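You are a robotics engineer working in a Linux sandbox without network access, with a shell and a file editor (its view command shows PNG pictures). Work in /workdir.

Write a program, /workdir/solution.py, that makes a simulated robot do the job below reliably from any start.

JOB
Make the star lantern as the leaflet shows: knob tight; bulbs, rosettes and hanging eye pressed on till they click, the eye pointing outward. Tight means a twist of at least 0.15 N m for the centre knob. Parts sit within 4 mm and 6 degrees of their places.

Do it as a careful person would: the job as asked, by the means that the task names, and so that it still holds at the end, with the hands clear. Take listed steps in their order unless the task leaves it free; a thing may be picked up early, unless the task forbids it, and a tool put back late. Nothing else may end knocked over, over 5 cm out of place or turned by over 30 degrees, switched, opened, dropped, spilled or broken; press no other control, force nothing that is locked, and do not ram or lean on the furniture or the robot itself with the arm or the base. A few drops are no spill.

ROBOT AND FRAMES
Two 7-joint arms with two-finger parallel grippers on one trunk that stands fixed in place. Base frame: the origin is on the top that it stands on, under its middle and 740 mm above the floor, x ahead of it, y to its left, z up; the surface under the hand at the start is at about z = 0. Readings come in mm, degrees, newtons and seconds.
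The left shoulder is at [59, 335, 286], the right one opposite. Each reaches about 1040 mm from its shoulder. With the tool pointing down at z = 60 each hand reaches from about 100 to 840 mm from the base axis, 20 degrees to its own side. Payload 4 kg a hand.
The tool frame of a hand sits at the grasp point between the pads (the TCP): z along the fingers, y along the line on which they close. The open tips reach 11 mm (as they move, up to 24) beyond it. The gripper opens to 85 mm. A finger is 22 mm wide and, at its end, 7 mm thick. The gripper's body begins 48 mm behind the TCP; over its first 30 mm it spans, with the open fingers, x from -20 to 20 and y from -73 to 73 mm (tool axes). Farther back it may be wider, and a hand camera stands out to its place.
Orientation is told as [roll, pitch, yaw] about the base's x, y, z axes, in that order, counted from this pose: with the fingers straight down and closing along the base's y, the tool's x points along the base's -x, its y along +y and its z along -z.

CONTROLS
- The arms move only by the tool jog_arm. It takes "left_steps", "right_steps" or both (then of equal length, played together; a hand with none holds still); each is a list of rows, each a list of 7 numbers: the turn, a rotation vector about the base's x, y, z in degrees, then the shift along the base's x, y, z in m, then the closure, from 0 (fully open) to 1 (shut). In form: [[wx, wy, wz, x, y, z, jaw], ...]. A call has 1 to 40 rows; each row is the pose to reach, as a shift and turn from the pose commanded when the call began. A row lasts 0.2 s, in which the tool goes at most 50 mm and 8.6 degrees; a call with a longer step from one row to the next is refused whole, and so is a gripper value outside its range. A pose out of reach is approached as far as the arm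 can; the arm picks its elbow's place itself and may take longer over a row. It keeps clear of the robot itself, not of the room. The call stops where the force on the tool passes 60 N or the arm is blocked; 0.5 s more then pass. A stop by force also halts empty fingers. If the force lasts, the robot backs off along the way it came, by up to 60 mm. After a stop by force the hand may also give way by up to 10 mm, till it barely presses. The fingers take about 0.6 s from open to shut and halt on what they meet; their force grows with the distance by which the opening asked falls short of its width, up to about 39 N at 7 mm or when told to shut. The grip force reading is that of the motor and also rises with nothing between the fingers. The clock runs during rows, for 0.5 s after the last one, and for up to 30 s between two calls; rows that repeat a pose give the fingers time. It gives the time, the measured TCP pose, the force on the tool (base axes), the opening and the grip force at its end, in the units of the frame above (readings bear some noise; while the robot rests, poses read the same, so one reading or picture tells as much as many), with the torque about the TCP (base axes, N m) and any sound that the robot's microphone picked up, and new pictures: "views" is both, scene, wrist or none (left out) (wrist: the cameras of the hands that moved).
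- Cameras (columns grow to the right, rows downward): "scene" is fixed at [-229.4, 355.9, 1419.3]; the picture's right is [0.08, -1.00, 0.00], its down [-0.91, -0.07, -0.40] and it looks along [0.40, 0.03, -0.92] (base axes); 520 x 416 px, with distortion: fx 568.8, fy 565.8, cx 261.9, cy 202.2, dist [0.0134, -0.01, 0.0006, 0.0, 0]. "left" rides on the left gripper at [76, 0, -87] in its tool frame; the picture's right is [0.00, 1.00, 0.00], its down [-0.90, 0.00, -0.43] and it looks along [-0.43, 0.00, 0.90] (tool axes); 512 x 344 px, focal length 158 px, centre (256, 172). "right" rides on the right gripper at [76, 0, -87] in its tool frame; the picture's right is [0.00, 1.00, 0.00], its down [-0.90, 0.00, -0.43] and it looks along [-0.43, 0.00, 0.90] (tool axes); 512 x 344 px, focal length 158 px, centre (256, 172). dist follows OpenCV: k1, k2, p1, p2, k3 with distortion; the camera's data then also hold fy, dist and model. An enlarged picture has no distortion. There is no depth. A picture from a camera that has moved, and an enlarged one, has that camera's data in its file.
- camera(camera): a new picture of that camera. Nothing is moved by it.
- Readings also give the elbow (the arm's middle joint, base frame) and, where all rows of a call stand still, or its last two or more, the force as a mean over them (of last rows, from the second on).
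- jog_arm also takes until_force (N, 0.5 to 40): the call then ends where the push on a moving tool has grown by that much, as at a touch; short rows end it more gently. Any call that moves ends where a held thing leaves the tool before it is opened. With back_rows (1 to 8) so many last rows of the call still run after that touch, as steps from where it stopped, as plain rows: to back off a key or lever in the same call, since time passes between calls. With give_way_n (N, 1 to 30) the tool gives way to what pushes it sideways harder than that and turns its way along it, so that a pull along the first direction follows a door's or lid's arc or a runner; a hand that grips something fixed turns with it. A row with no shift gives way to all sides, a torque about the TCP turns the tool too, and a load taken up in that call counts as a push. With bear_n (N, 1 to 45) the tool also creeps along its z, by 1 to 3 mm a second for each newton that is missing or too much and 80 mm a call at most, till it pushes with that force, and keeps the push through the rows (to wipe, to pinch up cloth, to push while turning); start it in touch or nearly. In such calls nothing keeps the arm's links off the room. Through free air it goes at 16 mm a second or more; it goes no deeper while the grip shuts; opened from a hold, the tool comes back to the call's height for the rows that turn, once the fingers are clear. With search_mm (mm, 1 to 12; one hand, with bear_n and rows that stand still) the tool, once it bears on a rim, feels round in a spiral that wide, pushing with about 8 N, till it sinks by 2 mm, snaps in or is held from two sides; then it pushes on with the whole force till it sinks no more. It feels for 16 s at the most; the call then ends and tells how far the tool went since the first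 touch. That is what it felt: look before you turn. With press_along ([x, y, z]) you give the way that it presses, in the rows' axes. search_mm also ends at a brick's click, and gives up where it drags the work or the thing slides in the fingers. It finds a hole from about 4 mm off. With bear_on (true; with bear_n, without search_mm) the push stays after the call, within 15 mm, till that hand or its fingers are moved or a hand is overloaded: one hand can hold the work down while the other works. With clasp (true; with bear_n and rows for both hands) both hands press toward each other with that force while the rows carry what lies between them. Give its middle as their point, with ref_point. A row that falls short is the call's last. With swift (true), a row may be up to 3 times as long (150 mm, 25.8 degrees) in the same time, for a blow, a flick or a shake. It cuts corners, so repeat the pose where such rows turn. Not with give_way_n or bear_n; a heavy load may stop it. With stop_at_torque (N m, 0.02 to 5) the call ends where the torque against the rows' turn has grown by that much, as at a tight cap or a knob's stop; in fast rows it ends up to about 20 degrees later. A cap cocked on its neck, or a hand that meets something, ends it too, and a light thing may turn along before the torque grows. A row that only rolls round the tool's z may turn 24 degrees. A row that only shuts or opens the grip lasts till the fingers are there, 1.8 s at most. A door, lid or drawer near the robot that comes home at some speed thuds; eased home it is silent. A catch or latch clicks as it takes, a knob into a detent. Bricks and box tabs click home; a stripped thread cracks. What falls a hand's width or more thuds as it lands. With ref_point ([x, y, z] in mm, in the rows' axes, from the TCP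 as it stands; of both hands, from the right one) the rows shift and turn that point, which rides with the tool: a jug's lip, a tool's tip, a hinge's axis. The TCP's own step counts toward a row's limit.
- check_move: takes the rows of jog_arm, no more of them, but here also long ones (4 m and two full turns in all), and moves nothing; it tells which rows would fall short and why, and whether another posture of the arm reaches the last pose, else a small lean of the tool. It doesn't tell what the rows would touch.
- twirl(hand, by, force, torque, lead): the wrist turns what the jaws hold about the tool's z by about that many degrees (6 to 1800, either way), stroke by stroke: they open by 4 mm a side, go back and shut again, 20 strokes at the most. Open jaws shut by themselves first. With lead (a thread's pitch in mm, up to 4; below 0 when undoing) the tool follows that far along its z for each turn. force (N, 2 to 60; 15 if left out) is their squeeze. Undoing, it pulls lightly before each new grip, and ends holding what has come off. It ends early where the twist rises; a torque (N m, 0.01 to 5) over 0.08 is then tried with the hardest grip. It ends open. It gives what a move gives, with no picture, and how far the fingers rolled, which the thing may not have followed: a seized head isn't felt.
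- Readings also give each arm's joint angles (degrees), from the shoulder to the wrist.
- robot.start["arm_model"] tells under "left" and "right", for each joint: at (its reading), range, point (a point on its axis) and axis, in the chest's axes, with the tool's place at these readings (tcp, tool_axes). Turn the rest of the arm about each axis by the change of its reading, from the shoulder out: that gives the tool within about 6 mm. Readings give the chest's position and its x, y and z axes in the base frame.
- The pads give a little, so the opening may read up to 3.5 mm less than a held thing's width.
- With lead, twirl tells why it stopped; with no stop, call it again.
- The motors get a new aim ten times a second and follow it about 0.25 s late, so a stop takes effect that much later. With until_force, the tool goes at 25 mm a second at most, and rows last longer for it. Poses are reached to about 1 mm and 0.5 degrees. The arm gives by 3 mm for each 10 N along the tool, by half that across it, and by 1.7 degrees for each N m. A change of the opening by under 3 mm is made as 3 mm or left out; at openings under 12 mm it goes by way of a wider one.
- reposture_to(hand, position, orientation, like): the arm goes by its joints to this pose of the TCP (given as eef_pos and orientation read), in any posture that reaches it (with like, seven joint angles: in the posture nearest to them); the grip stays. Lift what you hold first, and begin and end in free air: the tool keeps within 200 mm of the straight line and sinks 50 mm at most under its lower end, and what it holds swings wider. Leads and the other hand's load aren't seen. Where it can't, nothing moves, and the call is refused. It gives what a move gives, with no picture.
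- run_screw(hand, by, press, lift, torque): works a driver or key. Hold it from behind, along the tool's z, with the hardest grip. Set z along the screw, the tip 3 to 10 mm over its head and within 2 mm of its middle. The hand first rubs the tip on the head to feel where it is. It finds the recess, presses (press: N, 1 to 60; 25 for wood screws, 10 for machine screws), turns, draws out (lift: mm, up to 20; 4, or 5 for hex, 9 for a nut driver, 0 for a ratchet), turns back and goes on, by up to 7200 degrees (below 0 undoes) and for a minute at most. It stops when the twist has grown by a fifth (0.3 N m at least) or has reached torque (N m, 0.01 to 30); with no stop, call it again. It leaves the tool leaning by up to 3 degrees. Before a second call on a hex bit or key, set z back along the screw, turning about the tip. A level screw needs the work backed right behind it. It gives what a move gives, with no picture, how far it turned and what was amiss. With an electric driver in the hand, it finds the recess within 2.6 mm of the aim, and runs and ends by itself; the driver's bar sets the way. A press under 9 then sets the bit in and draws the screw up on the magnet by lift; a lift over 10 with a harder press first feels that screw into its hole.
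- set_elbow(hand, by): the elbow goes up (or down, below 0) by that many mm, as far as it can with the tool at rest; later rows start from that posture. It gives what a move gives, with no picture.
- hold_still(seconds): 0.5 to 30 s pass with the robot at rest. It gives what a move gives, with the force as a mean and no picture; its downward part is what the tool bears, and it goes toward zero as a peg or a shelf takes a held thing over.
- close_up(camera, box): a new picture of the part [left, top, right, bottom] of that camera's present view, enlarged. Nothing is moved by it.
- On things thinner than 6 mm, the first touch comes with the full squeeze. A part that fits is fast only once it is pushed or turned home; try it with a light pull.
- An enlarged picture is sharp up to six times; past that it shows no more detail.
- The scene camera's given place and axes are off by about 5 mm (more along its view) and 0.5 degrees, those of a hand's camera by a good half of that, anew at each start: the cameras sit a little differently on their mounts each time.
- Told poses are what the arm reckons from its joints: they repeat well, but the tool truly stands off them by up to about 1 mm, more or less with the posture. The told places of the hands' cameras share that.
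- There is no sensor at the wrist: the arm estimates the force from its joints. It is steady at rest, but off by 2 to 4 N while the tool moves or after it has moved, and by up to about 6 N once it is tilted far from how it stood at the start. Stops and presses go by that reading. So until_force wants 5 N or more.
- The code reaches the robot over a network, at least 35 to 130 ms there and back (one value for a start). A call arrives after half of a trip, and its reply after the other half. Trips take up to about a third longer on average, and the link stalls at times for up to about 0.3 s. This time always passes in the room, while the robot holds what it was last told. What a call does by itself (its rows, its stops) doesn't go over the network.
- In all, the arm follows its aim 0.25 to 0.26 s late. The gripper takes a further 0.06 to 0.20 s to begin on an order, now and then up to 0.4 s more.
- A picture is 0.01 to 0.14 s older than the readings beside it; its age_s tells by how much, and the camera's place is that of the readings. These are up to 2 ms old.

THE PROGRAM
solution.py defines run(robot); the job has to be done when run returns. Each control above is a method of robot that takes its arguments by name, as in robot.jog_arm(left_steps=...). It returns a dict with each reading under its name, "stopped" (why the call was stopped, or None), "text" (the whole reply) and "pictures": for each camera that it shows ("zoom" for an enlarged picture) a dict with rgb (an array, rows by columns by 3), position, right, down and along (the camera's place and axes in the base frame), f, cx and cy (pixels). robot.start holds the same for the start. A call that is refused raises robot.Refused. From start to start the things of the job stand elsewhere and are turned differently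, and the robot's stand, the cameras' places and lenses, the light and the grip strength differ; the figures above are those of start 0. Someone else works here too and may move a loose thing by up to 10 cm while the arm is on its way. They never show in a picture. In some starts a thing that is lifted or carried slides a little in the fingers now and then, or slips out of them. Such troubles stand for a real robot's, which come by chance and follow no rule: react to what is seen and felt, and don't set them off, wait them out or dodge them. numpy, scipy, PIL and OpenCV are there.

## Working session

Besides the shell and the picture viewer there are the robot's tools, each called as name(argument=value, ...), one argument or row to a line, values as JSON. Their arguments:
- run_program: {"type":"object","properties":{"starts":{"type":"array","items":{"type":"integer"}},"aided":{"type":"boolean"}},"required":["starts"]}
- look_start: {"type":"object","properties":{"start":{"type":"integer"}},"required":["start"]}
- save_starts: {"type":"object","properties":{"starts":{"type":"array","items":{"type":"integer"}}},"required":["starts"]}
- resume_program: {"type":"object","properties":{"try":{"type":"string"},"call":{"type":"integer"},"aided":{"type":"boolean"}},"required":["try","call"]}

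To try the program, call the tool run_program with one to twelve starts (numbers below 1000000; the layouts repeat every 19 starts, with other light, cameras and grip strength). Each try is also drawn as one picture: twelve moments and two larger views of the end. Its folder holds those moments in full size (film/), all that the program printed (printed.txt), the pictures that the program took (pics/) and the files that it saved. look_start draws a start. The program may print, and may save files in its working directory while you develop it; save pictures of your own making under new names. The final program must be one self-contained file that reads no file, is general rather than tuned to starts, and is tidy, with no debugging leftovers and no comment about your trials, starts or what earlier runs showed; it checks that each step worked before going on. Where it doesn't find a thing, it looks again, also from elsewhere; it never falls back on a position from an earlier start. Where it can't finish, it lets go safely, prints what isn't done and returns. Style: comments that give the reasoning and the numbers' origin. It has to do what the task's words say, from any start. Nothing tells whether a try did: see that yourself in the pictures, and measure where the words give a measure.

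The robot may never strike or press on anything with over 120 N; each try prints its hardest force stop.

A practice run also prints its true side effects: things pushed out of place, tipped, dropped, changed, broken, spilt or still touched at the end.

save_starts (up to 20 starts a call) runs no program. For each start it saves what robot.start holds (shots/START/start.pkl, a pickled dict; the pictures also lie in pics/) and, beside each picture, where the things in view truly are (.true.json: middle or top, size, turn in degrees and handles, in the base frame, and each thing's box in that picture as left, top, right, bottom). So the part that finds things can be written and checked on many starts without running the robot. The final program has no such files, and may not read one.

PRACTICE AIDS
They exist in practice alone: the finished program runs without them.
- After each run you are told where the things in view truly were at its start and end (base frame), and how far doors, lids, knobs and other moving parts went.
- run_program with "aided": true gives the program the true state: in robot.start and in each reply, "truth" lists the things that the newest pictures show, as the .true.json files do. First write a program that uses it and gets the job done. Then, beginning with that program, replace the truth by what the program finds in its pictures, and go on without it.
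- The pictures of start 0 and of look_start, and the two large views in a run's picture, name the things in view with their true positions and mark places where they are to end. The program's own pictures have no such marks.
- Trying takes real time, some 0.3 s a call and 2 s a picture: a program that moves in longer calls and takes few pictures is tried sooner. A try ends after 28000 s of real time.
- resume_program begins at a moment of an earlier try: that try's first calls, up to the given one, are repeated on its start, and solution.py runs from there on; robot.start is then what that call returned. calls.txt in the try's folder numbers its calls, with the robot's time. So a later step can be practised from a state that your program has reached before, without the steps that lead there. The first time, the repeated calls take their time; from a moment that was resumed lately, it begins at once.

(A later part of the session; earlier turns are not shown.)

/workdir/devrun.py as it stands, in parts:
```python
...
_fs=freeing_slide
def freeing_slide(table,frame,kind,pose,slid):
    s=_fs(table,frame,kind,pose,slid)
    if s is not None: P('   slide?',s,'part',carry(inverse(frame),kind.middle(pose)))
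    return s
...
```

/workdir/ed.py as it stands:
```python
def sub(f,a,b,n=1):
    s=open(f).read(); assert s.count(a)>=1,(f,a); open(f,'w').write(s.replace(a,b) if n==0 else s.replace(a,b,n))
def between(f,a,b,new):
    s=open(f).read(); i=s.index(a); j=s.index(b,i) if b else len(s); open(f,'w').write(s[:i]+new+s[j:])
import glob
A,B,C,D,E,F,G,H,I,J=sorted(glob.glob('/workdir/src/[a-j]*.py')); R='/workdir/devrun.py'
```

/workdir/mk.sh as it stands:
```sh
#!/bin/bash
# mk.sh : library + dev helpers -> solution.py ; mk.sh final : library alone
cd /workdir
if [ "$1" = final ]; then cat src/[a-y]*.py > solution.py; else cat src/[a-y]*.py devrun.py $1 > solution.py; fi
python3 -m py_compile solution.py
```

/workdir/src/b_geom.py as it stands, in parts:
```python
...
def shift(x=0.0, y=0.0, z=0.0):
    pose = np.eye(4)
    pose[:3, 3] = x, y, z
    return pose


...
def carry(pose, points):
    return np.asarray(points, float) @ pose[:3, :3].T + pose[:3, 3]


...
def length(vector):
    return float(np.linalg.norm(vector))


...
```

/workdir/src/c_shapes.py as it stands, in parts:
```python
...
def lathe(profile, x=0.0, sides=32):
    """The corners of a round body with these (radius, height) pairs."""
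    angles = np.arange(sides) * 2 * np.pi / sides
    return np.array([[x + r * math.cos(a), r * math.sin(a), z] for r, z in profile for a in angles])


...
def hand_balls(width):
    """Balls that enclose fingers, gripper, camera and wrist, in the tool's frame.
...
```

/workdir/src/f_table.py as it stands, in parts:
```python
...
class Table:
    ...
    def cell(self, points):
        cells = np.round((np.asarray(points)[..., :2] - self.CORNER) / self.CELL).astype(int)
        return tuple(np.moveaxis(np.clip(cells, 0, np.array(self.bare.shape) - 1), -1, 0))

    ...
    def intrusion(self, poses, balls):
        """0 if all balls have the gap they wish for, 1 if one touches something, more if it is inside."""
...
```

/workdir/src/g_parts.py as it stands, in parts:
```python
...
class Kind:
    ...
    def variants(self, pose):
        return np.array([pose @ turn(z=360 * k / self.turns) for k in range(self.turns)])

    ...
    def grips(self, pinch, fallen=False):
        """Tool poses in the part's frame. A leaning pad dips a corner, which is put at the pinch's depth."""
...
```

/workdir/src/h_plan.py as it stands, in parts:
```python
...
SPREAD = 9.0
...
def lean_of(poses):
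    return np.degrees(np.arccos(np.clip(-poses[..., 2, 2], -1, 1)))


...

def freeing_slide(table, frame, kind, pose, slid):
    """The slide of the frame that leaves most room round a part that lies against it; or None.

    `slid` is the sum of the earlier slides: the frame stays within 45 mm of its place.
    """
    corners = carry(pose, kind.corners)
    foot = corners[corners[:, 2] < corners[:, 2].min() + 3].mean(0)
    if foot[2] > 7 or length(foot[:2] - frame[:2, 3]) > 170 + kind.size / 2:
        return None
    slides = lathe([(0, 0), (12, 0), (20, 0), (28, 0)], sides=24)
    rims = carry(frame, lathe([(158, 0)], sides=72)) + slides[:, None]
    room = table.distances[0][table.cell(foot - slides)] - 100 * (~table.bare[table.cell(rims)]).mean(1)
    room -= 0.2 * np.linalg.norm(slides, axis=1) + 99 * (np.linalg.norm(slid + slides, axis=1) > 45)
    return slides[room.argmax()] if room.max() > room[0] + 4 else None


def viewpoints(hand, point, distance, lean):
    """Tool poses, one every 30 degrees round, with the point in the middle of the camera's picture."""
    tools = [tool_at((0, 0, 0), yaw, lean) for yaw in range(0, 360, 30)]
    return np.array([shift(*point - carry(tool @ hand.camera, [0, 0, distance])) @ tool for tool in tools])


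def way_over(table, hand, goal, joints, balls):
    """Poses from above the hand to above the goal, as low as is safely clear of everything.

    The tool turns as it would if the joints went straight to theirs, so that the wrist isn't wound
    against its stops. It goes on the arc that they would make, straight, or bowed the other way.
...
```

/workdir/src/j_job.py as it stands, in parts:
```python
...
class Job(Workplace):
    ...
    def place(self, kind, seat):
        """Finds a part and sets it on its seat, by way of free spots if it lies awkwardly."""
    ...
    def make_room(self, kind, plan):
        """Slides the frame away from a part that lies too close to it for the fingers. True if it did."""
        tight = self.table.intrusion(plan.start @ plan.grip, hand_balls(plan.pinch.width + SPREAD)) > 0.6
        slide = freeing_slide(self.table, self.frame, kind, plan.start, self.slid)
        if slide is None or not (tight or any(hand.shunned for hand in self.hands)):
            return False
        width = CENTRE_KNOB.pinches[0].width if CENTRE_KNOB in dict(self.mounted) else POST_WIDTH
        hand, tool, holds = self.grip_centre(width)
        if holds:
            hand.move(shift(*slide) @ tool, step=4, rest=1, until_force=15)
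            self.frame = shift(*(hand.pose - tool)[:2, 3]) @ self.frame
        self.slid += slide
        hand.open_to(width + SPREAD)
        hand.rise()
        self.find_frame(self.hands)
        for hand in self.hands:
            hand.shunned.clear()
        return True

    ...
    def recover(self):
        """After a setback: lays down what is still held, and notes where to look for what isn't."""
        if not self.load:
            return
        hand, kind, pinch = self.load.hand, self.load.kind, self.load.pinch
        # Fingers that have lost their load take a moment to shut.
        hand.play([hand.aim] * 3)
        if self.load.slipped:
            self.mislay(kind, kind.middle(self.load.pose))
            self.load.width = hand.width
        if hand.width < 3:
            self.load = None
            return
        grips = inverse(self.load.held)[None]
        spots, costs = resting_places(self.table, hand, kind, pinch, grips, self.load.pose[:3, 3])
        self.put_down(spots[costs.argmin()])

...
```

View /workdir/mk/d168.png

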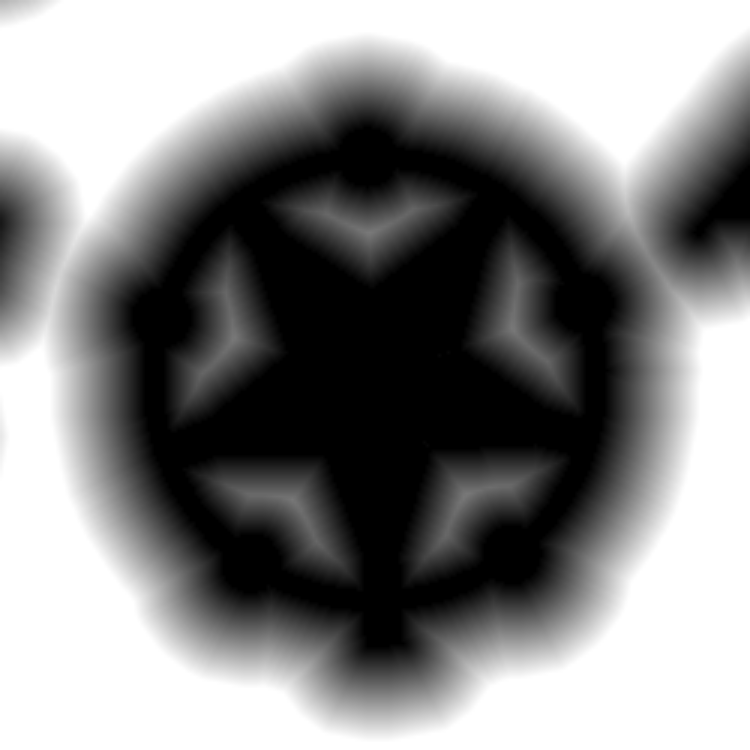

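```bash
cd /workdir && python3 - <<'E'
from ed import *
between(H,"def freeing_slide(","def viewpoints(hand",'''def freeing_slide(table, frame, kind, pose, slid):
    """The slide of the frame that best makes room for the fingers round a part beside it; or None.

    `slid` is the sum of the earlier slides: the frame stays within 45 mm of its place.
    """
    corners = carry(pose, kind.corners)
    foot = corners[corners[:, 2] < corners[:, 2].min() + 3].mean(0)
    if foot[2] > 7 or length(foot[:2] - frame[:2, 3]) > 180 + kind.size / 2:
        return None
    slides = np.vstack([np.zeros(3), lathe([(7, 0), (14, 0), (21, 0), (28, 0)], sides=18)])
    # On the map, a slide of the frame is the opposite slide of the part.
    shifts = np.array([shift(*-slide) for slide in slides])
    costs = np.full(len(slides), 9.0)
    for number, pinch in enumerate(kind.pinches):
        tools = (kind.variants(pose)[::2, None] @ kind.grips(pinch, fallen=True)).reshape(-1, 4, 4)
        tools = tools[(lean_of(tools) < 25) & (np.abs(tools[:, 2, 1]) < 0.3)]
        tight = table.intrusion(shifts[:, None] @ tools, hand_balls(pinch.width + SPREAD + 6))
        costs = np.minimum(costs, tight.min(1, initial=9) + 0.3 * number)
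    room = table.distances[0][table.cell(foot - slides)]
    rims = carry(frame, lathe([(158, 0)], sides=72)) + slides[:, None]
    costs += (5 * (~table.bare[table.cell(rims)]).mean(1) + np.linalg.norm(slides, axis=1) / 100 - room.clip(0, 25) / 25
              + 9 * ((room < min(room[0], 12)) | (np.linalg.norm(slid + slides, axis=1) > 45)))
    return slides[costs.argmin()] if costs.min() < costs[0] - 0.25 else None


''')
sub(J,'''        tight = self.table.intrusion(plan.start @ plan.grip, hand_balls(plan.pinch.width + SPREAD)) > 0.6
        slide = freeing_slide(self.table, self.frame, kind, plan.start, self.slid)
        if slide is None or not (tight or any(hand.shunned for hand in self.hands)):
            return False
''','''        tight = (self.table.intrusion(plan.start @ plan.grip, hand_balls(plan.pinch.width + SPREAD)) > 0.6
                 or any(hand.shunned for hand in self.hands))
        slide = freeing_slide(self.table, self.frame, kind, plan.start, self.slid) if tight else None
        if slide is None:
            return False
''')
sub(J,'''            self.load.width = hand.width
''','''            self.load.width = hand.width
            hand.shunned.clear()
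''')
E
./mk.sh && time python3 mock.py 1 9 9:128,28,0,90,0 12:110,-45,0,0,0 17:105,-55,0,180,0; grep -E "==|SAY|plan|MOCK [dsr]|slide|CENTRE|END|ANYWAY|DBG" mk/log.txt | cut -c1-150
```

```text
== 9 bulb c100 t55 frame [394.  -40.9] 2.0
   plan 2.47 right RELAY0 [ 465. -240.] | lean 0 str 0.04 intr 0.21 | lean 0 str 0.01 intr 0.00
   MOCK released tilt 0 low -3.0
   plan 0.81 left direct | lean 55 str 0.09 intr 0.00 | lean 35 str 0.02 intr 0.00
== 10 flower c158 t95 frame [393.5 -41.1] 2.1
   plan 0.12 right direct | lean 20 str 0.00 intr 0.00 | lean 20 str 0.01 intr 0.00
== 11 knob c188 t113 frame [393.8 -41. ] 2.0
   plan 1.50 right RELAY0 [ 380. -240.] | lean 20 str 0.01 intr 0.00 | lean 20 str 0.00 intr 0.00
   plan 0.15 left direct | lean 0 str 0.00 intr 0.00 | lean 0 str 0.00 intr 0.00
   CENTRE 26.9 left True 26.9
== 12 rosette c274 t178 frame [394.2 -41.2] 1.9
   plan 0.01 right direct | lean 0 str 0.00 intr 0.00 | lean 0 str 0.01 intr 0.00
   MOCK dropped [505.5 -82.1  11. ] tilt 0.0 head 52
   SAY c295 rosette: it slipped in the fingers
== 12 rosette c296 t192 frame [394.2 -41.2] 1.9
   p0310 ANYWAY 0.93 [505.8 -82.1  11. ] [505.9 -82.   11.6] tilt 1 head -0 low 0.4
   plan 0.55 right direct | lean 20 str 0.03 intr 0.23 | lean 20 str 0.02 intr 0.00
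== 13 rosette c343 t224 frame [394.5 -40.6] 2.0
   p0362 ANYWAY 1.00 [ 327.2 -309.4   10.7] [ 327.  -308.8   11.8] tilt 1 head 1 low 0.5
   plan 0.15 left direct | lean 20 str 0.01 intr 0.00 | lean 20 str 0.02 intr 0.00
== 14 rosette c383 t250 frame [394.9 -41.2] 1.7
   p0400 ANYWAY 1.00 [ 393.  -585.    10.3] [ 393.1 -585.5   11.7] tilt 1 head 1 low 0.4
   plan 0.01 right direct | lean 0 str 0.00 intr 0.00 | lean 0 str 0.00 intr 0.00
== 15 rosette c434 t285 frame [393.9 -40.4] 2.0
   p0448 ANYWAY 1.00 [ 384.4 -398.1   10.8] [ 384.7 -398.5   11.7] tilt 1 head 0 low 0.3
   plan 0.11 right direct | lean 20 str 0.00 intr 0.00 | lean 20 str 0.00 intr 0.00
== 16 rosette c469 t307 frame [393.5 -41.4] 2.1
   p0483 ANYWAY 1.00 [ 271.3 -460.5   10.7] [ 271.5 -460.8   11.8] tilt 1 head -0 low 0.6
   plan 0.35 right direct | lean 35 str 0.00 intr 0.00 | lean 35 str 0.00 intr 0.00
== 17 eye c519 t341 frame [393.6 -41. ] 2.0
   plan 0.97 right direct | lean 20 str 0.34 intr 0.00 | lean 20 str 0.03 intr 0.00
   MOCK dropped [ 493.4 -101.9    7.1] tilt 180.0 head -128
   SAY c541 eye: it slipped in the fingers
== 17 eye c542 t356 frame [393.6 -41. ] 2.0
   p0559 ANYWAY 0.86 [ 494.  -102.1   13.7] [ 493.8 -101.7    7.7] tilt 179 head -128 low 0.6
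   plan 6.13 left RESCUE1 [ 456.1 -292. ] tilt 120 | lean 16 str 0.01 intr 0.00 | lean 45 str 0.05 intr 0.00
   MOCK released tilt 119 low -2.7
   p0599 ANYWAY 0.65 [ 460.7 -298.3   34.5] [ 457.3 -298.7   30.5] tilt 89 head -43 low 9.2
   plan 0.60 right RESCUE0 [ 470.4 -286. ] tilt 0 | lean 44 str 0.13 intr 0.00 | lean 45 str 0.01 intr 0.40
   MOCK released tilt 3 low -3.9
   p0629 ANYWAY 0.99 [ 452.9 -275.1    6.7] [ 453.1 -274.8    7.4] tilt 0 head 149 low 0.3
   plan 0.26 right direct | lean 20 str 0.01 intr 0.00 | lean 20 str 0.10 intr 0.00
END 18 c654 t428 frame [394.7 -41.2] 2.0 cpu 57 elbow 611.9
real	0m58.385s
user	0m56.694s
sys	0m0.670s
```

```bash
cd /workdir && ./mk.sh drop.py && cp -r src old/src_v4a
```

```text
(no output)
```

run_program(
  starts=[100,101,102,103,104,105,106,107,108,109,110,111],
  aided=true,
)

```text
start 100: the program ran to its end; ended at 2594 s after 1592 calls; force stops 0; side effects: none; picture: runs/021_start100/film.png
truly, at the start (base frame, mm): yellow star point middle [123.0, 178.0, 11.0], turned 42.0 degrees; red star point middle [523.0, 219.0, 11.0], turned -92.0 degrees; green star point middle [447.0, 371.0, 11.0], turned 31.0 degrees; green star point middle [372.0, 199.0, 11.0], turned -95.0 degrees; red star point middle [225.0, 362.0, 11.0], turned 179.0 degrees; centre flower middle [581.0, -281.0, 7.0], turned -84.0 degrees; fairy bulb middle [267.0, -350.0, 9.0], turned 163.0 degrees; fairy bulb middle [216.0, -446.0, 9.0], turned 147.0 degrees; fairy bulb middle [660.0, -481.0, 9.0], turned 57.0 degrees; fairy bulb middle [356.0, -481.0, 8.0], turned -66.0 degrees; fairy bulb middle [439.0, -468.0, 9.0], turned -75.0 degrees; white rosette middle [461.0, -305.0, 11.0], turned -80.0 degrees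; white rosette middle [457.0, -232.0, 11.0], turned -128.0 degrees; white rosette middle [446.0, -399.0, 11.0], turned -116.0 degrees; white rosette middle [737.0, -348.0, 11.0], turned 170.0 degrees; white rosette middle [184.0, -271.0, 11.0], turned -124.0 degrees
truly, at the end (base frame, mm): yellow star point middle [474.0, -78.0, 18.0], turned -14.0 degrees; red star point middle [399.0, -138.0, 18.0], turned -88.0 degrees; green star point middle [320.0, -87.0, 18.0], turned -159.0 degrees; red star point middle [439.0, 9.0, 18.0], turned 57.0 degrees; centre flower middle [396.0, -58.0, 23.0], turned -102.0 degrees; fairy bulb middle [399.0, -118.0, 26.0], turned -86.0 degrees; fairy bulb middle [453.0, -73.0, 26.0], turned 44.0 degrees; white rosette middle [488.0, -171.0, 19.0], turned -120.0 degrees; white rosette middle [531.0, -4.0, 19.0], turned -67.0 degrees; white rosette middle [317.0, -182.0, 19.0], turned -32.0 degrees; white rosette middle [254.0, -22.0, 19.0], turned -113.0 degrees; centre knob middle [395.0, -58.0, 39.0], turned 140.0 degrees; hanging eye middle [567.0, -102.0, 16.0], turned -104.0 degrees; green cake cup middle [270.0, -555.0, 19.0], turned -90.0 degrees; steaming rack middle [300.0, -694.0, 12.0], turned -90.0 degrees; purple cake cup middle [350.0, -552.0, 19.0], turned 4.0 degrees

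start 101: the program ran to its end; ended at 2493 s after 1541 calls; force stops 0; side effects: none; picture: runs/021_start101/film.png
truly, at the start (base frame, mm): yellow star point middle [187.0, 157.0, 11.0], turned 101.0 degrees; red star point middle [458.0, 152.0, 11.0], turned -82.0 degrees; green star point middle [519.0, 327.0, 11.0], turned 31.0 degrees; green star point middle [333.0, 178.0, 11.0], turned -92.0 degrees; red star point middle [203.0, 325.0, 11.0], turned 159.0 degrees; centre flower middle [478.0, -313.0, 7.0], turned -60.0 degrees; fairy bulb middle [371.0, -329.0, 9.0], turned 97.0 degrees; fairy bulb middle [343.0, -413.0, 9.0], turned 157.0 degrees; fairy bulb middle [121.0, -211.0, 9.0], turned 89.0 degrees; fairy bulb middle [580.0, -453.0, 9.0], turned 31.0 degrees; fairy bulb middle [234.0, -435.0, 9.0], turned 91.0 degrees; white rosette middle [155.0, -300.0, 11.0], turned -140.0 degrees; white rosette middle [612.0, -374.0, 11.0], turned -20.0 degrees; white rosette middle [664.0, -452.0, 11.0], turned -98.0 degrees; white rosette middle [414.0, -441.0, 11.0], turned -139.0 degrees; centre knob middle [433.0, -525.0, 10.0], turned 151.0 degrees
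truly, at the end (base frame, mm): yellow star point middle [441.0, -78.0, 18.0], turned 2.0 degrees; red star point middle [387.0, -156.0, 18.0], turned -70.0 degrees; green star point middle [293.0, -35.0, 18.0], turned 147.0 degrees; green star point middle [297.0, -129.0, 18.0], turned -143.0 degrees; red star point middle [384.0, -3.0, 18.0], turned 73.0 degrees; centre flower middle [360.0, -80.0, 23.0], turned 164.0 degrees; fairy bulb middle [381.0, -136.0, 26.0], turned 65.0 degrees; fairy bulb middle [377.0, -22.0, 26.0], turned 27.0 degrees; fairy bulb middle [313.0, -117.0, 26.0], turned -98.0 degrees; fairy bulb middle [420.0, -78.0, 26.0], turned -82.0 degrees; fairy bulb middle [311.0, -46.0, 26.0], turned 29.0 degrees; white rosette middle [214.0, -84.0, 19.0], turned 145.0 degrees; white rosette middle [319.0, -220.0, 19.0], turned 53.0 degrees; white rosette middle [311.0, 58.0, 19.0], turned -14.0 degrees; white rosette middle [481.0, -162.0, 19.0], turned 4.0 degrees; white rosette middle [476.0, 9.0, 19.0], turned -9.0 degrees

start 102: the program ran to its end; ended at 3158 s after 2075 calls; force stops 0; side effects: none; picture: runs/021_start102/film.png
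truly, at the start (base frame, mm): yellow star point middle [181.0, 244.0, 11.0], turned -107.0 degrees; red star point middle [547.0, 241.0, 11.0], turned 6.0 degrees; green star point middle [607.0, 375.0, 11.0], turned -82.0 degrees; green star point middle [386.0, 206.0, 11.0], turned -80.0 degrees; red star point middle [406.0, 352.0, 11.0], turned -80.0 degrees; centre flower middle [551.0, -245.0, 7.0], turned -94.0 degrees; fairy bulb middle [197.0, -417.0, 9.0], turned 77.0 degrees; fairy bulb middle [694.0, -279.0, 9.0], turned -110.0 degrees; fairy bulb middle [174.0, -37.0, 9.0], turned -14.0 degrees; fairy bulb middle [432.0, -353.0, 9.0], turned -103.0 degrees; fairy bulb middle [380.0, -413.0, 9.0], turned 74.0 degrees; white rosette middle [149.0, -282.0, 11.0], turned 179.0 degrees; white rosette middle [571.0, -363.0, 11.0], turned -32.0 degrees; white rosette middle [444.0, -479.0, 11.0], turned -124.0 degrees; white rosette middle [434.0, -253.0, 11.0], turned 137.0 degrees; white rosette middle [482.0, -412.0, 11.0], turned 20.0 degrees
truly, at the end (base frame, mm): yellow star point middle [475.0, -48.0, 19.0], turned -1.0 degrees; red star point middle [418.0, -124.0, 18.0], turned -73.0 degrees; green star point middle [328.0, -93.0, 18.0], turned -145.0 degrees; green star point middle [330.0, 1.0, 18.0], turned 144.0 degrees; red star point middle [420.0, 30.0, 19.0], turned 72.0 degrees; centre flower middle [394.0, -47.0, 23.0], turned 15.0 degrees; fairy bulb middle [346.0, -81.0, 26.0], turned -23.0 degrees; fairy bulb middle [347.0, -11.0, 26.0], turned 97.0 degrees; fairy bulb middle [414.0, 10.0, 26.0], turned 119.0 degrees; fairy bulb middle [413.0, -104.0, 26.0], turned -73.0 degrees; fairy bulb middle [455.0, -47.0, 26.0], turned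 47.0 degrees; white rosette middle [149.0, -282.0, 11.0], turned 179.0 degrees; white rosette middle [571.0, -363.0, 11.0], turned -32.0 degrees; white rosette middle [512.0, -134.0, 19.0], turned -53.0 degrees; white rosette middle [348.0, -185.0, 19.0], turned 132.0 degrees; white rosette middle [514.0, 38.0, 19.0], turned -96.0 degrees

start 103: the program ran to its end; ended at 3688 s after 2360 calls; force stops 0; side effects: none; picture: runs/021_start103/film.png
truly, at the start (base frame, mm): yellow star point middle [158.0, 523.0, 11.0], turned 176.0 degrees; red star point middle [510.0, 504.0, 11.0], turned -83.0 degrees; green star point middle [560.0, 662.0, 11.0], turned 17.0 degrees; green star point middle [405.0, 509.0, 11.0], turned -85.0 degrees; red star point middle [291.0, 652.0, 11.0], turned 89.0 degrees; centre flower middle [509.0, 17.0, 7.0], turned 104.0 degrees; fairy bulb middle [247.0, 78.0, 9.0], turned -141.0 degrees; fairy bulb middle [401.0, 43.0, 9.0], turned 96.0 degrees; fairy bulb middle [173.0, -171.0, 9.0], turned 164.0 degrees; fairy bulb middle [582.0, -95.0, 9.0], turned -179.0 degrees; fairy bulb middle [243.0, -13.0, 9.0], turned -156.0 degrees; white rosette middle [142.0, 0.0, 11.0], turned -155.0 degrees; white rosette middle [258.0, -101.0, 11.0], turned -79.0 degrees; white rosette middle [515.0, -79.0, 11.0], turned 160.0 degrees; white rosette middle [630.0, -15.0, 11.0], turned -180.0 degrees; white rosette middle [585.0, -135.0, 11.0], turned -23.0 degrees
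truly, at the end (base frame, mm): yellow star point middle [510.0, 268.0, 18.0], turned 3.0 degrees; red star point middle [459.0, 189.0, 18.0], turned -69.0 degrees; green star point middle [366.0, 214.0, 18.0], turned -142.0 degrees; green star point middle [364.0, 310.0, 18.0], turned 145.0 degrees; red star point middle [453.0, 342.0, 18.0], turned 74.0 degrees; centre flower middle [430.0, 264.0, 23.0], turned 128.0 degrees; fairy bulb middle [451.0, 208.0, 26.0], turned 28.0 degrees; fairy bulb middle [447.0, 322.0, 26.0], turned 43.0 degrees; fairy bulb middle [383.0, 227.0, 26.0], turned -127.0 degrees; fairy bulb middle [490.0, 267.0, 26.0], turned -102.0 degrees; fairy bulb middle [380.0, 298.0, 26.0], turned 13.0 degrees; white rosette middle [390.0, 124.0, 19.0], turned -107.0 degrees; white rosette middle [284.0, 259.0, 19.0], turned 27.0 degrees; white rosette middle [545.0, 355.0, 19.0], turned -176.0 degrees; white rosette middle [552.0, 183.0, 19.0], turned -140.0 degrees; white rosette middle [380.0, 401.0, 19.0], turned 37.0 degrees

start 104: the program ran to its end; ended at 1642 s after 1004 calls; force stops 0; side effects: none; picture: runs/021_start104/film.png
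truly, at the start (base frame, mm): yellow star point middle [275.0, 198.0, 11.0], turned 165.0 degrees; red star point middle [598.0, 228.0, 11.0], turned -2.0 degrees; green star point middle [562.0, 360.0, 11.0], turned -42.0 degrees; green star point middle [407.0, 200.0, 11.0], turned -85.0 degrees; red star point middle [283.0, 392.0, 11.0], turned 7.0 degrees; centre flower middle [696.0, -350.0, 7.0], turned -70.0 degrees; fairy bulb middle [450.0, -347.0, 9.0], turned -2.0 degrees; fairy bulb middle [191.0, -371.0, 9.0], turned -23.0 degrees; fairy bulb middle [218.0, -428.0, 9.0], turned -135.0 degrees; fairy bulb middle [279.0, -462.0, 9.0], turned 47.0 degrees; white rosette middle [443.0, -274.0, 11.0], turned -158.0 degrees; white rosette middle [526.0, -463.0, 11.0], turned -124.0 degrees; white rosette middle [541.0, -332.0, 11.0], turned 173.0 degrees; white rosette middle [388.0, -420.0, 11.0], turned -7.0 degrees; white rosette middle [457.0, -415.0, 11.0], turned 118.0 degrees; centre knob middle [522.0, -267.0, 10.0], turned -151.0 degrees
truly, at the end (base frame, mm): yellow star point middle [475.0, -39.0, 18.0], turned -2.0 degrees; red star point middle [421.0, 39.0, 19.0], turned 71.0 degrees; green star point middle [330.0, 11.0, 18.0], turned 143.0 degrees; green star point middle [328.0, -84.0, 19.0], turned -145.0 degrees; red star point middle [418.0, -115.0, 18.0], turned -73.0 degrees; centre flower middle [394.0, -37.0, 23.0], turned -159.0 degrees; fairy bulb middle [454.0, -38.0, 26.0], turned -21.0 degrees; fairy bulb middle [412.0, -95.0, 26.0], turned 167.0 degrees; fairy bulb middle [346.0, -1.0, 26.0], turned -52.0 degrees; fairy bulb middle [413.0, 20.0, 26.0], turned 121.0 degrees; fairy bulb middle [345.0, -72.0, 26.0],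 turned 141.0 degrees; white rosette middle [347.0, -176.0, 19.0], turned -144.0 degrees; white rosette middle [351.0, 102.0, 19.0], turned -47.0 degrees; white rosette middle [248.0, -36.0, 19.0], turned -126.0 degrees; white rosette middle [513.0, 47.0, 19.0], turned 168.0 degrees; hanging eye middle [571.0, -39.0, 16.0], turned -91.0 degrees

start 105: the program ran to its end; ended at 1958 s after 1323 calls; force stops 0; side effects: none; picture: runs/021_start105/film.png
truly, at the start (base frame, mm): yellow star point middle [166.0, 175.0, 11.0], turned 89.0 degrees; red star point middle [497.0, 248.0, 11.0], turned -91.0 degrees; green star point middle [477.0, 400.0, 11.0], turned -177.0 degrees; green star point middle [383.0, 204.0, 11.0], turned -97.0 degrees; red star point middle [217.0, 326.0, 11.0], turned 7.0 degrees; centre flower middle [533.0, -256.0, 7.0], turned 92.0 degrees; fairy bulb middle [615.0, -418.0, 9.0], turned 121.0 degrees; fairy bulb middle [129.0, -405.0, 9.0], turned -91.0 degrees; fairy bulb middle [649.0, -332.0, 9.0], turned -110.0 degrees; fairy bulb middle [205.0, -195.0, 9.0], turned 88.0 degrees; fairy bulb middle [237.0, -258.0, 9.0], turned -111.0 degrees; white rosette middle [412.0, -296.0, 11.0], turned -103.0 degrees; white rosette middle [440.0, -233.0, 11.0], turned 83.0 degrees; white rosette middle [146.0, -242.0, 11.0], turned -69.0 degrees; white rosette middle [508.0, -410.0, 11.0], turned 2.0 degrees; white rosette middle [571.0, -341.0, 11.0], turned 95.0 degrees
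truly, at the end (base frame, mm): yellow star point middle [473.0, -39.0, 18.0], turned 0.0 degrees; red star point middle [418.0, 37.0, 18.0], turned 72.0 degrees; green star point middle [328.0, 9.0, 18.0], turned 143.0 degrees; green star point middle [327.0, -86.0, 18.0], turned -144.0 degrees; red star point middle [417.0, -116.0, 18.0], turned -72.0 degrees; centre flower middle [392.0, -39.0, 23.0], turned -126.0 degrees; fairy bulb middle [452.0, -39.0, 26.0], turned 53.0 degrees; fairy bulb middle [411.0, -96.0, 26.0], turned 60.0 degrees; fairy bulb middle [411.0, 18.0, 26.0], turned -105.0 degrees; fairy bulb middle [344.0, -74.0, 26.0], turned 93.0 degrees; fairy bulb middle [344.0, -4.0, 26.0], turned 144.0 degrees; white rosette middle [348.0, 100.0, 19.0], turned -101.0 degrees; white rosette middle [511.0, 47.0, 19.0], turned 107.0 degrees; white rosette middle [246.0, -39.0, 19.0], turned -116.0 degrees; white rosette middle [510.0, -125.0, 19.0], turned 39.0 degrees; white rosette middle [347.0, -178.0, 19.0], turned 13.0 degrees

start 106: the program ran to its end; ended at 2552 s after 1725 calls; force stops 0; side effects: none; picture: runs/021_start106/film.png
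truly, at the start (base frame, mm): yellow star point middle [257.0, 231.0, 11.0], turned 14.0 degrees; red star point middle [519.0, 199.0, 11.0], turned -86.0 degrees; green star point middle [466.0, 361.0, 11.0], turned -84.0 degrees; green star point middle [393.0, 197.0, 11.0], turned -92.0 degrees; red star point middle [250.0, 351.0, 11.0], turned -165.0 degrees; centre flower middle [568.0, -250.0, 7.0], turned -91.0 degrees; fairy bulb middle [205.0, -212.0, 9.0], turned 55.0 degrees; fairy bulb middle [648.0, -484.0, 9.0], turned -21.0 degrees; fairy bulb middle [462.0, -324.0, 9.0], turned -120.0 degrees; fairy bulb middle [605.0, -320.0, 9.0], turned -1.0 degrees; fairy bulb middle [220.0, -290.0, 9.0], turned 105.0 degrees; white rosette middle [254.0, -443.0, 11.0], turned -93.0 degrees; white rosette middle [678.0, -245.0, 11.0], turned -36.0 degrees; white rosette middle [614.0, -388.0, 11.0], turned 109.0 degrees; white rosette middle [392.0, -300.0, 11.0], turned 175.0 degrees; white rosette middle [462.0, -260.0, 11.0], turned -93.0 degrees
truly, at the end (base frame, mm): yellow star point middle [438.0, -17.0, 18.0], turned -1.0 degrees; red star point middle [383.0, -93.0, 18.0], turned -71.0 degrees; green star point middle [292.0, -65.0, 18.0], turned -144.0 degrees; green star point middle [292.0, 31.0, 18.0], turned 143.0 degrees; red star point middle [382.0, 60.0, 18.0], turned 73.0 degrees; centre flower middle [358.0, -17.0, 23.0], turned -15.0 degrees; fairy bulb middle [309.0, -53.0, 26.0], turned -39.0 degrees; fairy bulb middle [376.0, -74.0, 26.0], turned 137.0 degrees; fairy bulb middle [418.0, -17.0, 26.0], turned 135.0 degrees; fairy bulb middle [376.0, 40.0, 26.0], turned 117.0 degrees; fairy bulb middle [309.0, 18.0, 26.0], turned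 -104.0 degrees; white rosette middle [212.0, -17.0, 19.0], turned -3.0 degrees; white rosette middle [312.0, 122.0, 19.0], turned 97.0 degrees; white rosette middle [313.0, -156.0, 19.0], turned 133.0 degrees; white rosette middle [476.0, -103.0, 19.0], turned 83.0 degrees; white rosette middle [476.0, 69.0, 19.0], turned -56.0 degrees

start 107: the program ran to its end; ended at 2092 s after 1258 calls; force stops 0; side effects: none; picture: runs/021_start107/film.png
truly, at the start (base frame, mm): yellow star point middle [218.0, 212.0, 11.0], turned 155.0 degrees; red star point middle [635.0, 271.0, 11.0], turned -35.0 degrees; green star point middle [501.0, 366.0, 11.0], turned -84.0 degrees; green star point middle [401.0, 206.0, 11.0], turned -98.0 degrees; red star point middle [367.0, 352.0, 11.0], turned -102.0 degrees; centre flower middle [606.0, -348.0, 7.0], turned 97.0 degrees; fairy bulb middle [410.0, -324.0, 9.0], turned -58.0 degrees; fairy bulb middle [396.0, -375.0, 9.0], turned -41.0 degrees; fairy bulb middle [465.0, -331.0, 9.0], turned -24.0 degrees; fairy bulb middle [592.0, -454.0, 9.0], turned 29.0 degrees; fairy bulb middle [359.0, -245.0, 9.0], turned 65.0 degrees; white rosette middle [223.0, -249.0, 11.0], turned -70.0 degrees; white rosette middle [409.0, -431.0, 11.0], turned 169.0 degrees; white rosette middle [230.0, -408.0, 11.0], turned 156.0 degrees; white rosette middle [555.0, -236.0, 11.0], turned -30.0 degrees; white rosette middle [459.0, -261.0, 11.0], turned 76.0 degrees
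truly, at the end (base frame, mm): yellow star point middle [486.0, -28.0, 18.0], turned 0.0 degrees; red star point middle [431.0, 49.0, 18.0], turned 71.0 degrees; green star point middle [339.0, -73.0, 19.0], turned -145.0 degrees; red star point middle [429.0, -104.0, 18.0], turned -73.0 degrees; centre flower middle [405.0, -27.0, 23.0], turned 48.0 degrees; fairy bulb middle [424.0, 30.0, 26.0], turned 71.0 degrees; fairy bulb middle [465.0, -28.0, 26.0], turned 180.0 degrees; fairy bulb middle [423.0, -85.0, 26.0], turned 29.0 degrees; white rosette middle [524.0, 57.0, 19.0], turned -60.0 degrees; white rosette middle [358.0, -166.0, 19.0], turned -147.0 degrees; white rosette middle [522.0, -114.0, 19.0], turned -171.0 degrees; centre knob middle [405.0, -27.0, 39.0], turned 159.0 degrees; hanging eye middle [582.0, -29.0, 16.0], turned -90.0 degrees; green cake cup middle [270.0, -555.0, 19.0], turned -90.0 degrees; steaming rack middle [300.0, -694.0, 12.0], turned -90.0 degrees; purple cake cup middle [350.0, -552.0, 19.0], turned 4.0 degrees

start 108: the program ran to its end; ended at 3812 s after 2003 calls; force stops 0; side effects: star bulb holder was pushed out of place; picture: runs/021_start108/film.png
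truly, at the start (base frame, mm): yellow star point middle [242.0, 213.0, 11.0], turned -107.0 degrees; red star point middle [510.0, 217.0, 11.0], turned -79.0 degrees; green star point middle [504.0, 378.0, 11.0], turned -98.0 degrees; green star point middle [379.0, 199.0, 11.0], turned -82.0 degrees; red star point middle [398.0, 356.0, 11.0], turned -84.0 degrees; centre flower middle [592.0, -258.0, 7.0], turned -74.0 degrees; fairy bulb middle [194.0, -215.0, 9.0], turned 100.0 degrees; fairy bulb middle [267.0, -232.0, 9.0], turned 148.0 degrees; fairy bulb middle [260.0, -284.0, 9.0], turned 93.0 degrees; fairy bulb middle [516.0, -260.0, 9.0], turned 107.0 degrees; fairy bulb middle [258.0, -463.0, 9.0], turned 80.0 degrees; white rosette middle [409.0, -408.0, 11.0], turned 63.0 degrees; white rosette middle [557.0, -410.0, 11.0], turned -35.0 degrees; white rosette middle [736.0, -329.0, 11.0], turned 31.0 degrees; white rosette middle [392.0, -254.0, 11.0], turned -164.0 degrees; white rosette middle [395.0, -484.0, 11.0], turned -154.0 degrees
truly, at the end (base frame, mm): yellow star point middle [380.0, -158.0, 18.0], turned 6.0 degrees; red star point middle [320.0, -87.0, 18.0], turned 74.0 degrees; green star point middle [275.0, -149.0, 29.0], turned -131.0 degrees; green star point middle [231.0, -120.0, 18.0], turned 146.0 degrees; red star point middle [330.0, -239.0, 18.0], turned -66.0 degrees; centre flower middle [499.0, -200.0, 7.0], turned 85.0 degrees; fairy bulb middle [252.0, -203.0, 26.0], turned -169.0 degrees; fairy bulb middle [248.0, -133.0, 26.0], turned 158.0 degrees; fairy bulb middle [321.0, -221.0, 26.0], turned 5.0 degrees; fairy bulb middle [359.0, -161.0, 26.0], turned 60.0 degrees; fairy bulb middle [258.0, -463.0,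 9.0], turned 80.0 degrees; white rosette middle [411.0, -72.0, 19.0], turned 72.0 degrees; white rosette middle [557.0, -410.0, 11.0], turned -35.0 degrees; white rosette middle [736.0, -329.0, 11.0], turned 31.0 degrees; white rosette middle [424.0, -279.0, 11.0], turned -155.0 degrees; white rosette middle [395.0, -484.0, 11.0], turned -154.0 degrees

start 109: the program ran to its end; ended at 2481 s after 1570 calls; force stops 0; side effects: none; picture: runs/021_start109/film.png
truly, at the start (base frame, mm): yellow star point middle [161.0, 205.0, 11.0], turned -81.0 degrees; red star point middle [480.0, 185.0, 11.0], turned 99.0 degrees; green star point middle [451.0, 342.0, 11.0], turned -140.0 degrees; green star point middle [295.0, 154.0, 11.0], turned -78.0 degrees; red star point middle [264.0, 300.0, 11.0], turned -93.0 degrees; centre flower middle [510.0, -359.0, 7.0], turned -80.0 degrees; fairy bulb middle [377.0, -475.0, 9.0], turned 74.0 degrees; fairy bulb middle [263.0, -268.0, 9.0], turned -179.0 degrees; fairy bulb middle [201.0, -453.0, 9.0], turned 93.0 degrees; fairy bulb middle [147.0, -296.0, 9.0], turned -69.0 degrees; fairy bulb middle [477.0, -469.0, 9.0], turned 32.0 degrees; white rosette middle [373.0, -296.0, 11.0], turned -11.0 degrees; white rosette middle [359.0, -400.0, 11.0], turned 104.0 degrees; white rosette middle [562.0, -478.0, 11.0], turned -131.0 degrees; white rosette middle [484.0, -528.0, 11.0], turned 123.0 degrees; white rosette middle [653.0, -381.0, 11.0], turned 83.0 degrees
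truly, at the end (base frame, mm): yellow star point middle [389.0, -57.0, 18.0], turned 11.0 degrees; red star point middle [349.0, -142.0, 18.0], turned -60.0 degrees; green star point middle [255.0, -131.0, 18.0], turned -133.0 degrees; green star point middle [236.0, -37.0, 18.0], turned 154.0 degrees; red star point middle [320.0, 8.0, 18.0], turned 82.0 degrees; centre flower middle [310.0, -72.0, 23.0], turned -78.0 degrees; fairy bulb middle [317.0, -12.0, 26.0], turned 65.0 degrees; fairy bulb middle [255.0, -47.0, 26.0], turned 1.0 degrees; fairy bulb middle [339.0, -124.0, 26.0], turned 82.0 degrees; fairy bulb middle [269.0, -116.0, 26.0], turned 169.0 degrees; fairy bulb middle [368.0, -60.0, 26.0], turned 41.0 degrees; white rosette middle [292.0, -217.0, 19.0], turned 25.0 degrees; white rosette middle [409.0, 35.0, 19.0], turned -178.0 degrees; white rosette middle [238.0, 56.0, 19.0], turned -40.0 degrees; white rosette middle [442.0, -133.0, 19.0], turned -169.0 degrees; white rosette middle [262.0, 128.0, 18.0], turned -141.0 degrees

start 110: the program ran to its end; ended at 2598 s after 1591 calls; force stops 0; side effects: none; picture: runs/021_start110/film.png
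truly, at the start (base frame, mm): yellow star point middle [284.0, 196.0, 11.0], turned -89.0 degrees; red star point middle [536.0, 226.0, 11.0], turned -80.0 degrees; green star point middle [460.0, 344.0, 11.0], turned -90.0 degrees; green star point middle [414.0, 212.0, 11.0], turned -91.0 degrees; red star point middle [304.0, 354.0, 11.0], turned -74.0 degrees; centre flower middle [630.0, -466.0, 7.0], turned -105.0 degrees; fairy bulb middle [147.0, -219.0, 9.0], turned 46.0 degrees; fairy bulb middle [276.0, -231.0, 9.0], turned -71.0 degrees; fairy bulb middle [633.0, -362.0, 9.0], turned -29.0 degrees; fairy bulb middle [201.0, -310.0, 9.0], turned -1.0 degrees; fairy bulb middle [274.0, -353.0, 9.0], turned 129.0 degrees; white rosette middle [196.0, -379.0, 11.0], turned -48.0 degrees; white rosette middle [494.0, -295.0, 11.0], turned 125.0 degrees; white rosette middle [389.0, -372.0, 11.0], turned -28.0 degrees; white rosette middle [696.0, -334.0, 11.0], turned 166.0 degrees; white rosette middle [410.0, -246.0, 11.0], turned -139.0 degrees
truly, at the end (base frame, mm): yellow star point middle [452.0, -51.0, 18.0], turned -8.0 degrees; red star point middle [383.0, -118.0, 18.0], turned -82.0 degrees; green star point middle [316.0, 20.0, 18.0], turned 134.0 degrees; green star point middle [300.0, -74.0, 18.0], turned -153.0 degrees; red star point middle [410.0, 33.0, 18.0], turned 62.0 degrees; centre flower middle [372.0, -38.0, 23.0], turned -136.0 degrees; fairy bulb middle [380.0, -97.0, 26.0], turned 82.0 degrees; fairy bulb middle [330.0, 5.0, 26.0], turned -14.0 degrees; fairy bulb middle [358.0, 40.0, 8.0], turned -162.0 degrees; fairy bulb middle [431.0, -48.0, 26.0], turned -11.0 degrees; fairy bulb middle [400.0, 15.0, 26.0], turned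 -153.0 degrees; white rosette middle [228.0, -13.0, 19.0], turned -66.0 degrees; white rosette middle [474.0, -142.0, 19.0], turned 139.0 degrees; white rosette middle [503.0, 27.0, 19.0], turned 59.0 degrees; white rosette middle [304.0, -167.0, 19.0], turned -103.0 degrees; white rosette middle [351.0, 107.0, 19.0], turned -147.0 degrees

start 111: the program ran to its end; ended at 3577 s after 2091 calls; force stops 0; side effects: none; picture: runs/021_start111/film.png
truly, at the start (base frame, mm): yellow star point middle [274.0, 180.0, 11.0], turned -164.0 degrees; red star point middle [512.0, 206.0, 11.0], turned -88.0 degrees; green star point middle [628.0, 347.0, 11.0], turned -102.0 degrees; green star point middle [413.0, 207.0, 11.0], turned -93.0 degrees; red star point middle [404.0, 366.0, 11.0], turned -141.0 degrees; centre flower middle [450.0, -257.0, 7.0], turned -122.0 degrees; fairy bulb middle [149.0, -149.0, 9.0], turned 4.0 degrees; fairy bulb middle [235.0, -252.0, 9.0], turned -58.0 degrees; fairy bulb middle [560.0, -339.0, 9.0], turned -99.0 degrees; fairy bulb middle [527.0, -464.0, 9.0], turned 141.0 degrees; fairy bulb middle [418.0, -343.0, 9.0], turned 71.0 degrees; white rosette middle [537.0, -277.0, 11.0], turned -10.0 degrees; white rosette middle [416.0, -406.0, 11.0], turned 49.0 degrees; white rosette middle [153.0, -258.0, 11.0], turned 152.0 degrees; white rosette middle [193.0, -79.0, 11.0], turned -158.0 degrees; white rosette middle [583.0, -414.0, 11.0], turned -77.0 degrees
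truly, at the end (base frame, mm): yellow star point middle [492.0, -31.0, 18.0], turned 0.0 degrees; red star point middle [436.0, 46.0, 19.0], turned 72.0 degrees; green star point middle [315.0, -57.0, 23.0], turned -134.0 degrees; green star point middle [346.0, 16.0, 18.0], turned 145.0 degrees; red star point middle [436.0, -108.0, 18.0], turned -72.0 degrees; centre flower middle [411.0, -31.0, 23.0], turned 89.0 degrees; fairy bulb middle [471.0, -30.0, 26.0], turned -118.0 degrees; fairy bulb middle [363.0, -67.0, 26.0], turned -41.0 degrees; fairy bulb middle [429.0, 26.0, 26.0], turned 179.0 degrees; fairy bulb middle [430.0, -88.0, 26.0], turned -164.0 degrees; fairy bulb middle [362.0, 4.0, 26.0], turned 131.0 degrees; white rosette middle [530.0, -115.0, 19.0], turned 28.0 degrees; white rosette middle [528.0, 56.0, 19.0], turned 160.0 degrees; white rosette middle [496.0, -320.0, 11.0], turned 135.0 degrees; white rosette middle [364.0, 107.0, 19.0], turned -129.0 degrees; white rosette middle [667.0, -326.0, 11.0], turned -11.0 degrees
```

```bash
cd /workdir; for s in 100 101 102 103 104 105 106 107 108 109 110 111; do echo "--- $s $(grep -m1 '== 0' runs/021_start$s/log.txt | sed 's/.*frame//') $(grep END runs/021_start$s/log.txt)"; grep -E "DROP|RESULT" runs/021_start$s/log.txt | sed 's/  */ /g; s/ point//' | tr '\n' ' ' | sed 's/ DROP/\n/g; s/RESULT [a-z]* //g' | tr '\n' '|'; echo; done
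```

```text
--- 100  [395.2 -40.6] -0.2 END 18 c1590 t2594 frame [393.5 -57.4] -14.5 cpu 171 elbow 255.0
| red [ 24.9 -77.9 50.8]  ok 96 | green [ 17.8 157.8 72.5]  ok 91 | bulb [60.1 0.1 58.8]  ok 160 | bulb [ 18.3 57.4 153.8]  ok 151 | bulb [-60.4 8. 78.4]  ok 249 | flower [ 8.6 -5.5 67.3]  ok 100 | knob [ 15.9 -13.7 69.5]  ok 104 | eye [179.5 0.1 43.8]  ok 186 
--- 101  [345.4 -91.2] 0.0 END 18 c1534 t2493 frame [367.1 -82.9] 0.3 cpu 155 elbow 367.9
| bulb [108.2 157.7 65.7]  ok 83 | bulb [ 18.4 -58.1 58.9]  ok 109 | bulb [-49.3 35.1 58.2]  ok 146 | bulb [32.4 49.7 81.9]  ok 170 | flower [-0.5 -0.5 66.5]  ok 99 | knob [ 0. -0.1 69.4]  ok 97 | eye [ 137.7 -190.1 70.1]  ok 265 
--- 102  [395.5 -40.6] 0.1 END 16 c2069 t3158 frame [395.4 -44.8] -0.8 cpu 217 elbow 380.9
| yellow [81.9 0.4 71.3]  ok 92 | red [102.4 59.4 71.6]  ok 94 | bulb [19. 58. 58.9]  ok 122 | bulb [-49.7 36.3 59. ] | bulb [-178.2 125.4 63.6]  ok 187 | bulb [-39. -65.5 78.2]  ok 115 | flower [-0.5 -0.1 66.3]  ok 89 | knob [ 38.8 -88.8 69. ]  ok 332 | rosette [119.5 86.9 48.1]  ok 170 | rosette [-36.1 128. 70.6]  GAVEUP 363 
--- 103  [394.3 260.1] 0.3 END 17 c2357 t3688 frame [427.5 264.8] 2.7 cpu 326 elbow 312.0
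 ok 320 | red [25.3 78.1 70.6]  ok 92 | green [-66.6 48. 93.6]  ok 96 | green [-66.2 -48.5 96.5]  ok 192 | bulb [10.6 39. 78.5] | bulb [19.1 57.9 58.9]  ok 235 | bulb [-113.7 -58.5 78.5]  ok 75 | knob [ 9.8 -137.8 69.2]  GAVEUP 360 
--- 104  [395.2 -39.8] -0.1 END 18 c1004 t1642 frame [392.9 -36.2] -1.1 cpu 87 elbow 304.1
| red [ 75.3 124.6 75.9] | red [108.8 198.4 70.6]  ok 121 | bulb [-48.6 -35.8 78.1]  ok 109 | flower [ 0.3 0.1 135.2]  ok 97 
--- 105  [395.7 -39.7] 0.1 END 18 c1317 t1958 frame [390.2 -39.4] 0.1 cpu 120 elbow 344.9
| red [24.9 77.4 51.8]  ok 91 | green [-66.5 -48.1 51.1]  ok 103 | knob [ 0.3 -0.2 69.3]  GAVEUP 370 | rosette [ -25.9 -155. 71.1]  ok 68 
--- 106  [395.2 -40.2] 0.1 END 18 c1722 t2552 frame [356.5 -17.7] 0.3 cpu 160 elbow 304.1
| bulb [60.6 0.4 78.6]  ok 125 | flower [ 95.3 -68.3 67.3]  ok 91 | knob [-0.5 -0.2 69.1]  GAVEUP 505 | rosette [ 112.3 -143. 71.2]  ok 91 
--- 107  [395.5 -40. ] 0.5 END 18 c1258 t2092 frame [403.5 -27.8] -0.2 cpu 127 elbow 231.9
| green [-65.9 48.1 91.5]  ok 115 | bulb [60.8 0.1 99. ]  ok 129 | flower [ 6. -9.1 68.4]  ok 88 | knob [-16.2 -78.9 70.5]  ok 143 | rosette [ 1. 79.2 71.6]  ok 65 | eye [178.9 -0.3 64.3]  ok 102 
--- 108  [395.3 -39.7] 0.1 END 13 c2003 t3812 frame [ 299.7 -167. ] 3.8 cpu 194 elbow 336.2
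| green [-6.9 7.7 70.7]  GAVEUP 206 | bulb [ 27.7 202.5 65.1]  GAVEUP 376 | bulb [-49.2 -35.7 97.9]  ok 182 | flower [ 0.3 -0.2 66.3] | flower [ 0.1 -0.3 68.1]  GAVEUP 339 | knob [110.8 -32.8 70.8]  ok 424 | rosette [119.3 87.1 48. ]  ok 113 
--- 109  [345.3 -90.2] -0.0 END 18 c1559 t2481 frame [308.7 -73.2] 11.4 cpu 118 elbow 340.9
| bulb [61. -0.2 58.4]  ok 163 | bulb [19. 58.2 58.3]  ok 167 | flower [ 0. -0.1 66.5]  ok 93 | knob [-28.5 -93.3 69.4]  ok 104  GAVEUP 237 
--- 110  [395.1 -39.5] -0.0 END 18 c1591 t2598 frame [370.8 -35.8] -10.0 cpu 172 elbow 362.0
| bulb [ 9. 64.5 79.6]  ok 130  GAVEUP 348 | flower [ 53.3 -93. 67.4]  ok 87 | knob [ 91.6 -81.2 69.5]  ok 93 | rosette [-11.4 99.9 71.3]  ok 93 | rosette [ 100. -174. 72.5]  ok 70 | rosette [-144.4 -51.4 74. ]  ok 190 | eye [179. -0.4 64.8]  ok 95 
--- 111  [394.4 -40.5] 0.2 END 15 c2085 t3577 frame [409.9 -28.3] 0.4 cpu 249 elbow 284.0
| green [-44. 91.8 73. ]  ok 95 | green [-55.6 -32.1 70.9]  GAVEUP 478 | bulb [18.8 57.8 78.6]  ok 125 | bulb [ 55.9 103.7 81.1] | bulb [-48.8 35.7 58.5]  ok 264 | bulb [-49. -36.1 97.8]  ok 227 | flower [ 32.3 -187.1 69.1]  ok 60 | rosette [ 142.7 -225.3 70.5]  ok 58 | rosette [ -45.6 -140.8 47.8] 
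```

```bash
cd /workdir && cat > seg <<'E'
#!/bin/bash
# seg RUN STEP [pattern] : the log of one step
awk -v s="$2" '/^== /{on=($2==s)} on' runs/$1/log.txt | grep -v "REPOS" | grep -E "${3:-.}" | sed 's/  */ /g' | cut -c1-${W:-170}
E
chmod +x seg; ./seg 021_start109 17 | head -70
```

```text
== 17 eye c1513 t2391 frame [348.3 -84.8] 0.0
 p1519 locate [ 385.6 -535.2] 0.91 [ 386.9 -537.8]
 p1519 measure_lying 0.98 [-0.1 0.5 0. 0. -0. -4.9] 
 plan 0.40 right direct | lean 0 str 0.07 intr 0.00 | lean 0 str 0.13 intr 0.10
 p1523 measure_lying 0.98 [ 0.5 0.5 0. 0. -0. -0.2] 
 p1528 measure_load 1.00 [-0.5 -0.5 -0.1 0. -0.7 -0. ] 
 short: right hand would fall short: row 18, 19, 20, 21, 22, 23, 24, 25, 26, 33, 34 (row 18: joint 6, 7 at its end (1 is at the shoulder); short by 3.0 mm and 55.0 degree
 p1534 fit_frame False 0.03 [-0. 0. 1. 0. 0.1 -0. ] 
 way c1534 z 220 intr 0.00 str 0.13 [512. -84. 64.] [323. -71. 220.]
 short: right hand would fall short: row 23, 24, 25, 26, 27, 28, 29 (row 23: joint 6, 7 at its end (1 is at the shoulder); short by 1.0 mm and 59.0 degrees; another postu
 p1541 fit_frame True 0.83 [-1.8 4.5 0.1 0. 0. -0.9] 
 way c1541 z 220 intr 0.00 str 0.13 [323. -71. 220.] [472. -40. 63.]
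 short: right hand would fall short: row 21, 22, 23 (row 21: joint 6, 7 at its end (1 is at the shoulder); short by 1.0 mm and 16.0 degrees; another posture of the arm re
 p1547 fit_frame True 0.64 [-2.3 -0.9 0.2 0. 0.1 0.3] 
 p1548 measure_load 0.75 [ 0.4 0.2 -0. -0. -0.5 -0.2] 
 c1550 t2462 jog_a {'until_force': 6} [-0.2 0.3 1.5] F [0.4, -0.2, 1.2] Mz 0.09 w 18.0 26.4 row 10 (right hand): touch's li 
 c1551 t2463 jog_a {'bear_n': 14} [-0.3 0.4 1.1] F [-3.1, -3.1, 14.3] Mz 0.07 w 18.0 26.3 
 c1552 t2465 jog_a {'bear_n': 19} [-0.3 0.3 -0.1] F [-3.9, -4.2, 17.9] Mz 0.06 w 18.0 26.6 ['heard: snap']
 short: right hand would fall short: row 18, 19, 20, 21, 22, 23, 24, 25, 26, 27, 28, 29 (row 18: joint 6, 7 at its end (1 is at the shoulder); short by 15.0 mm and 169.0 
END 18 c1559 t2481 frame [308.7 -73.2] 11.4 cpu 118 elbow 340.9
```

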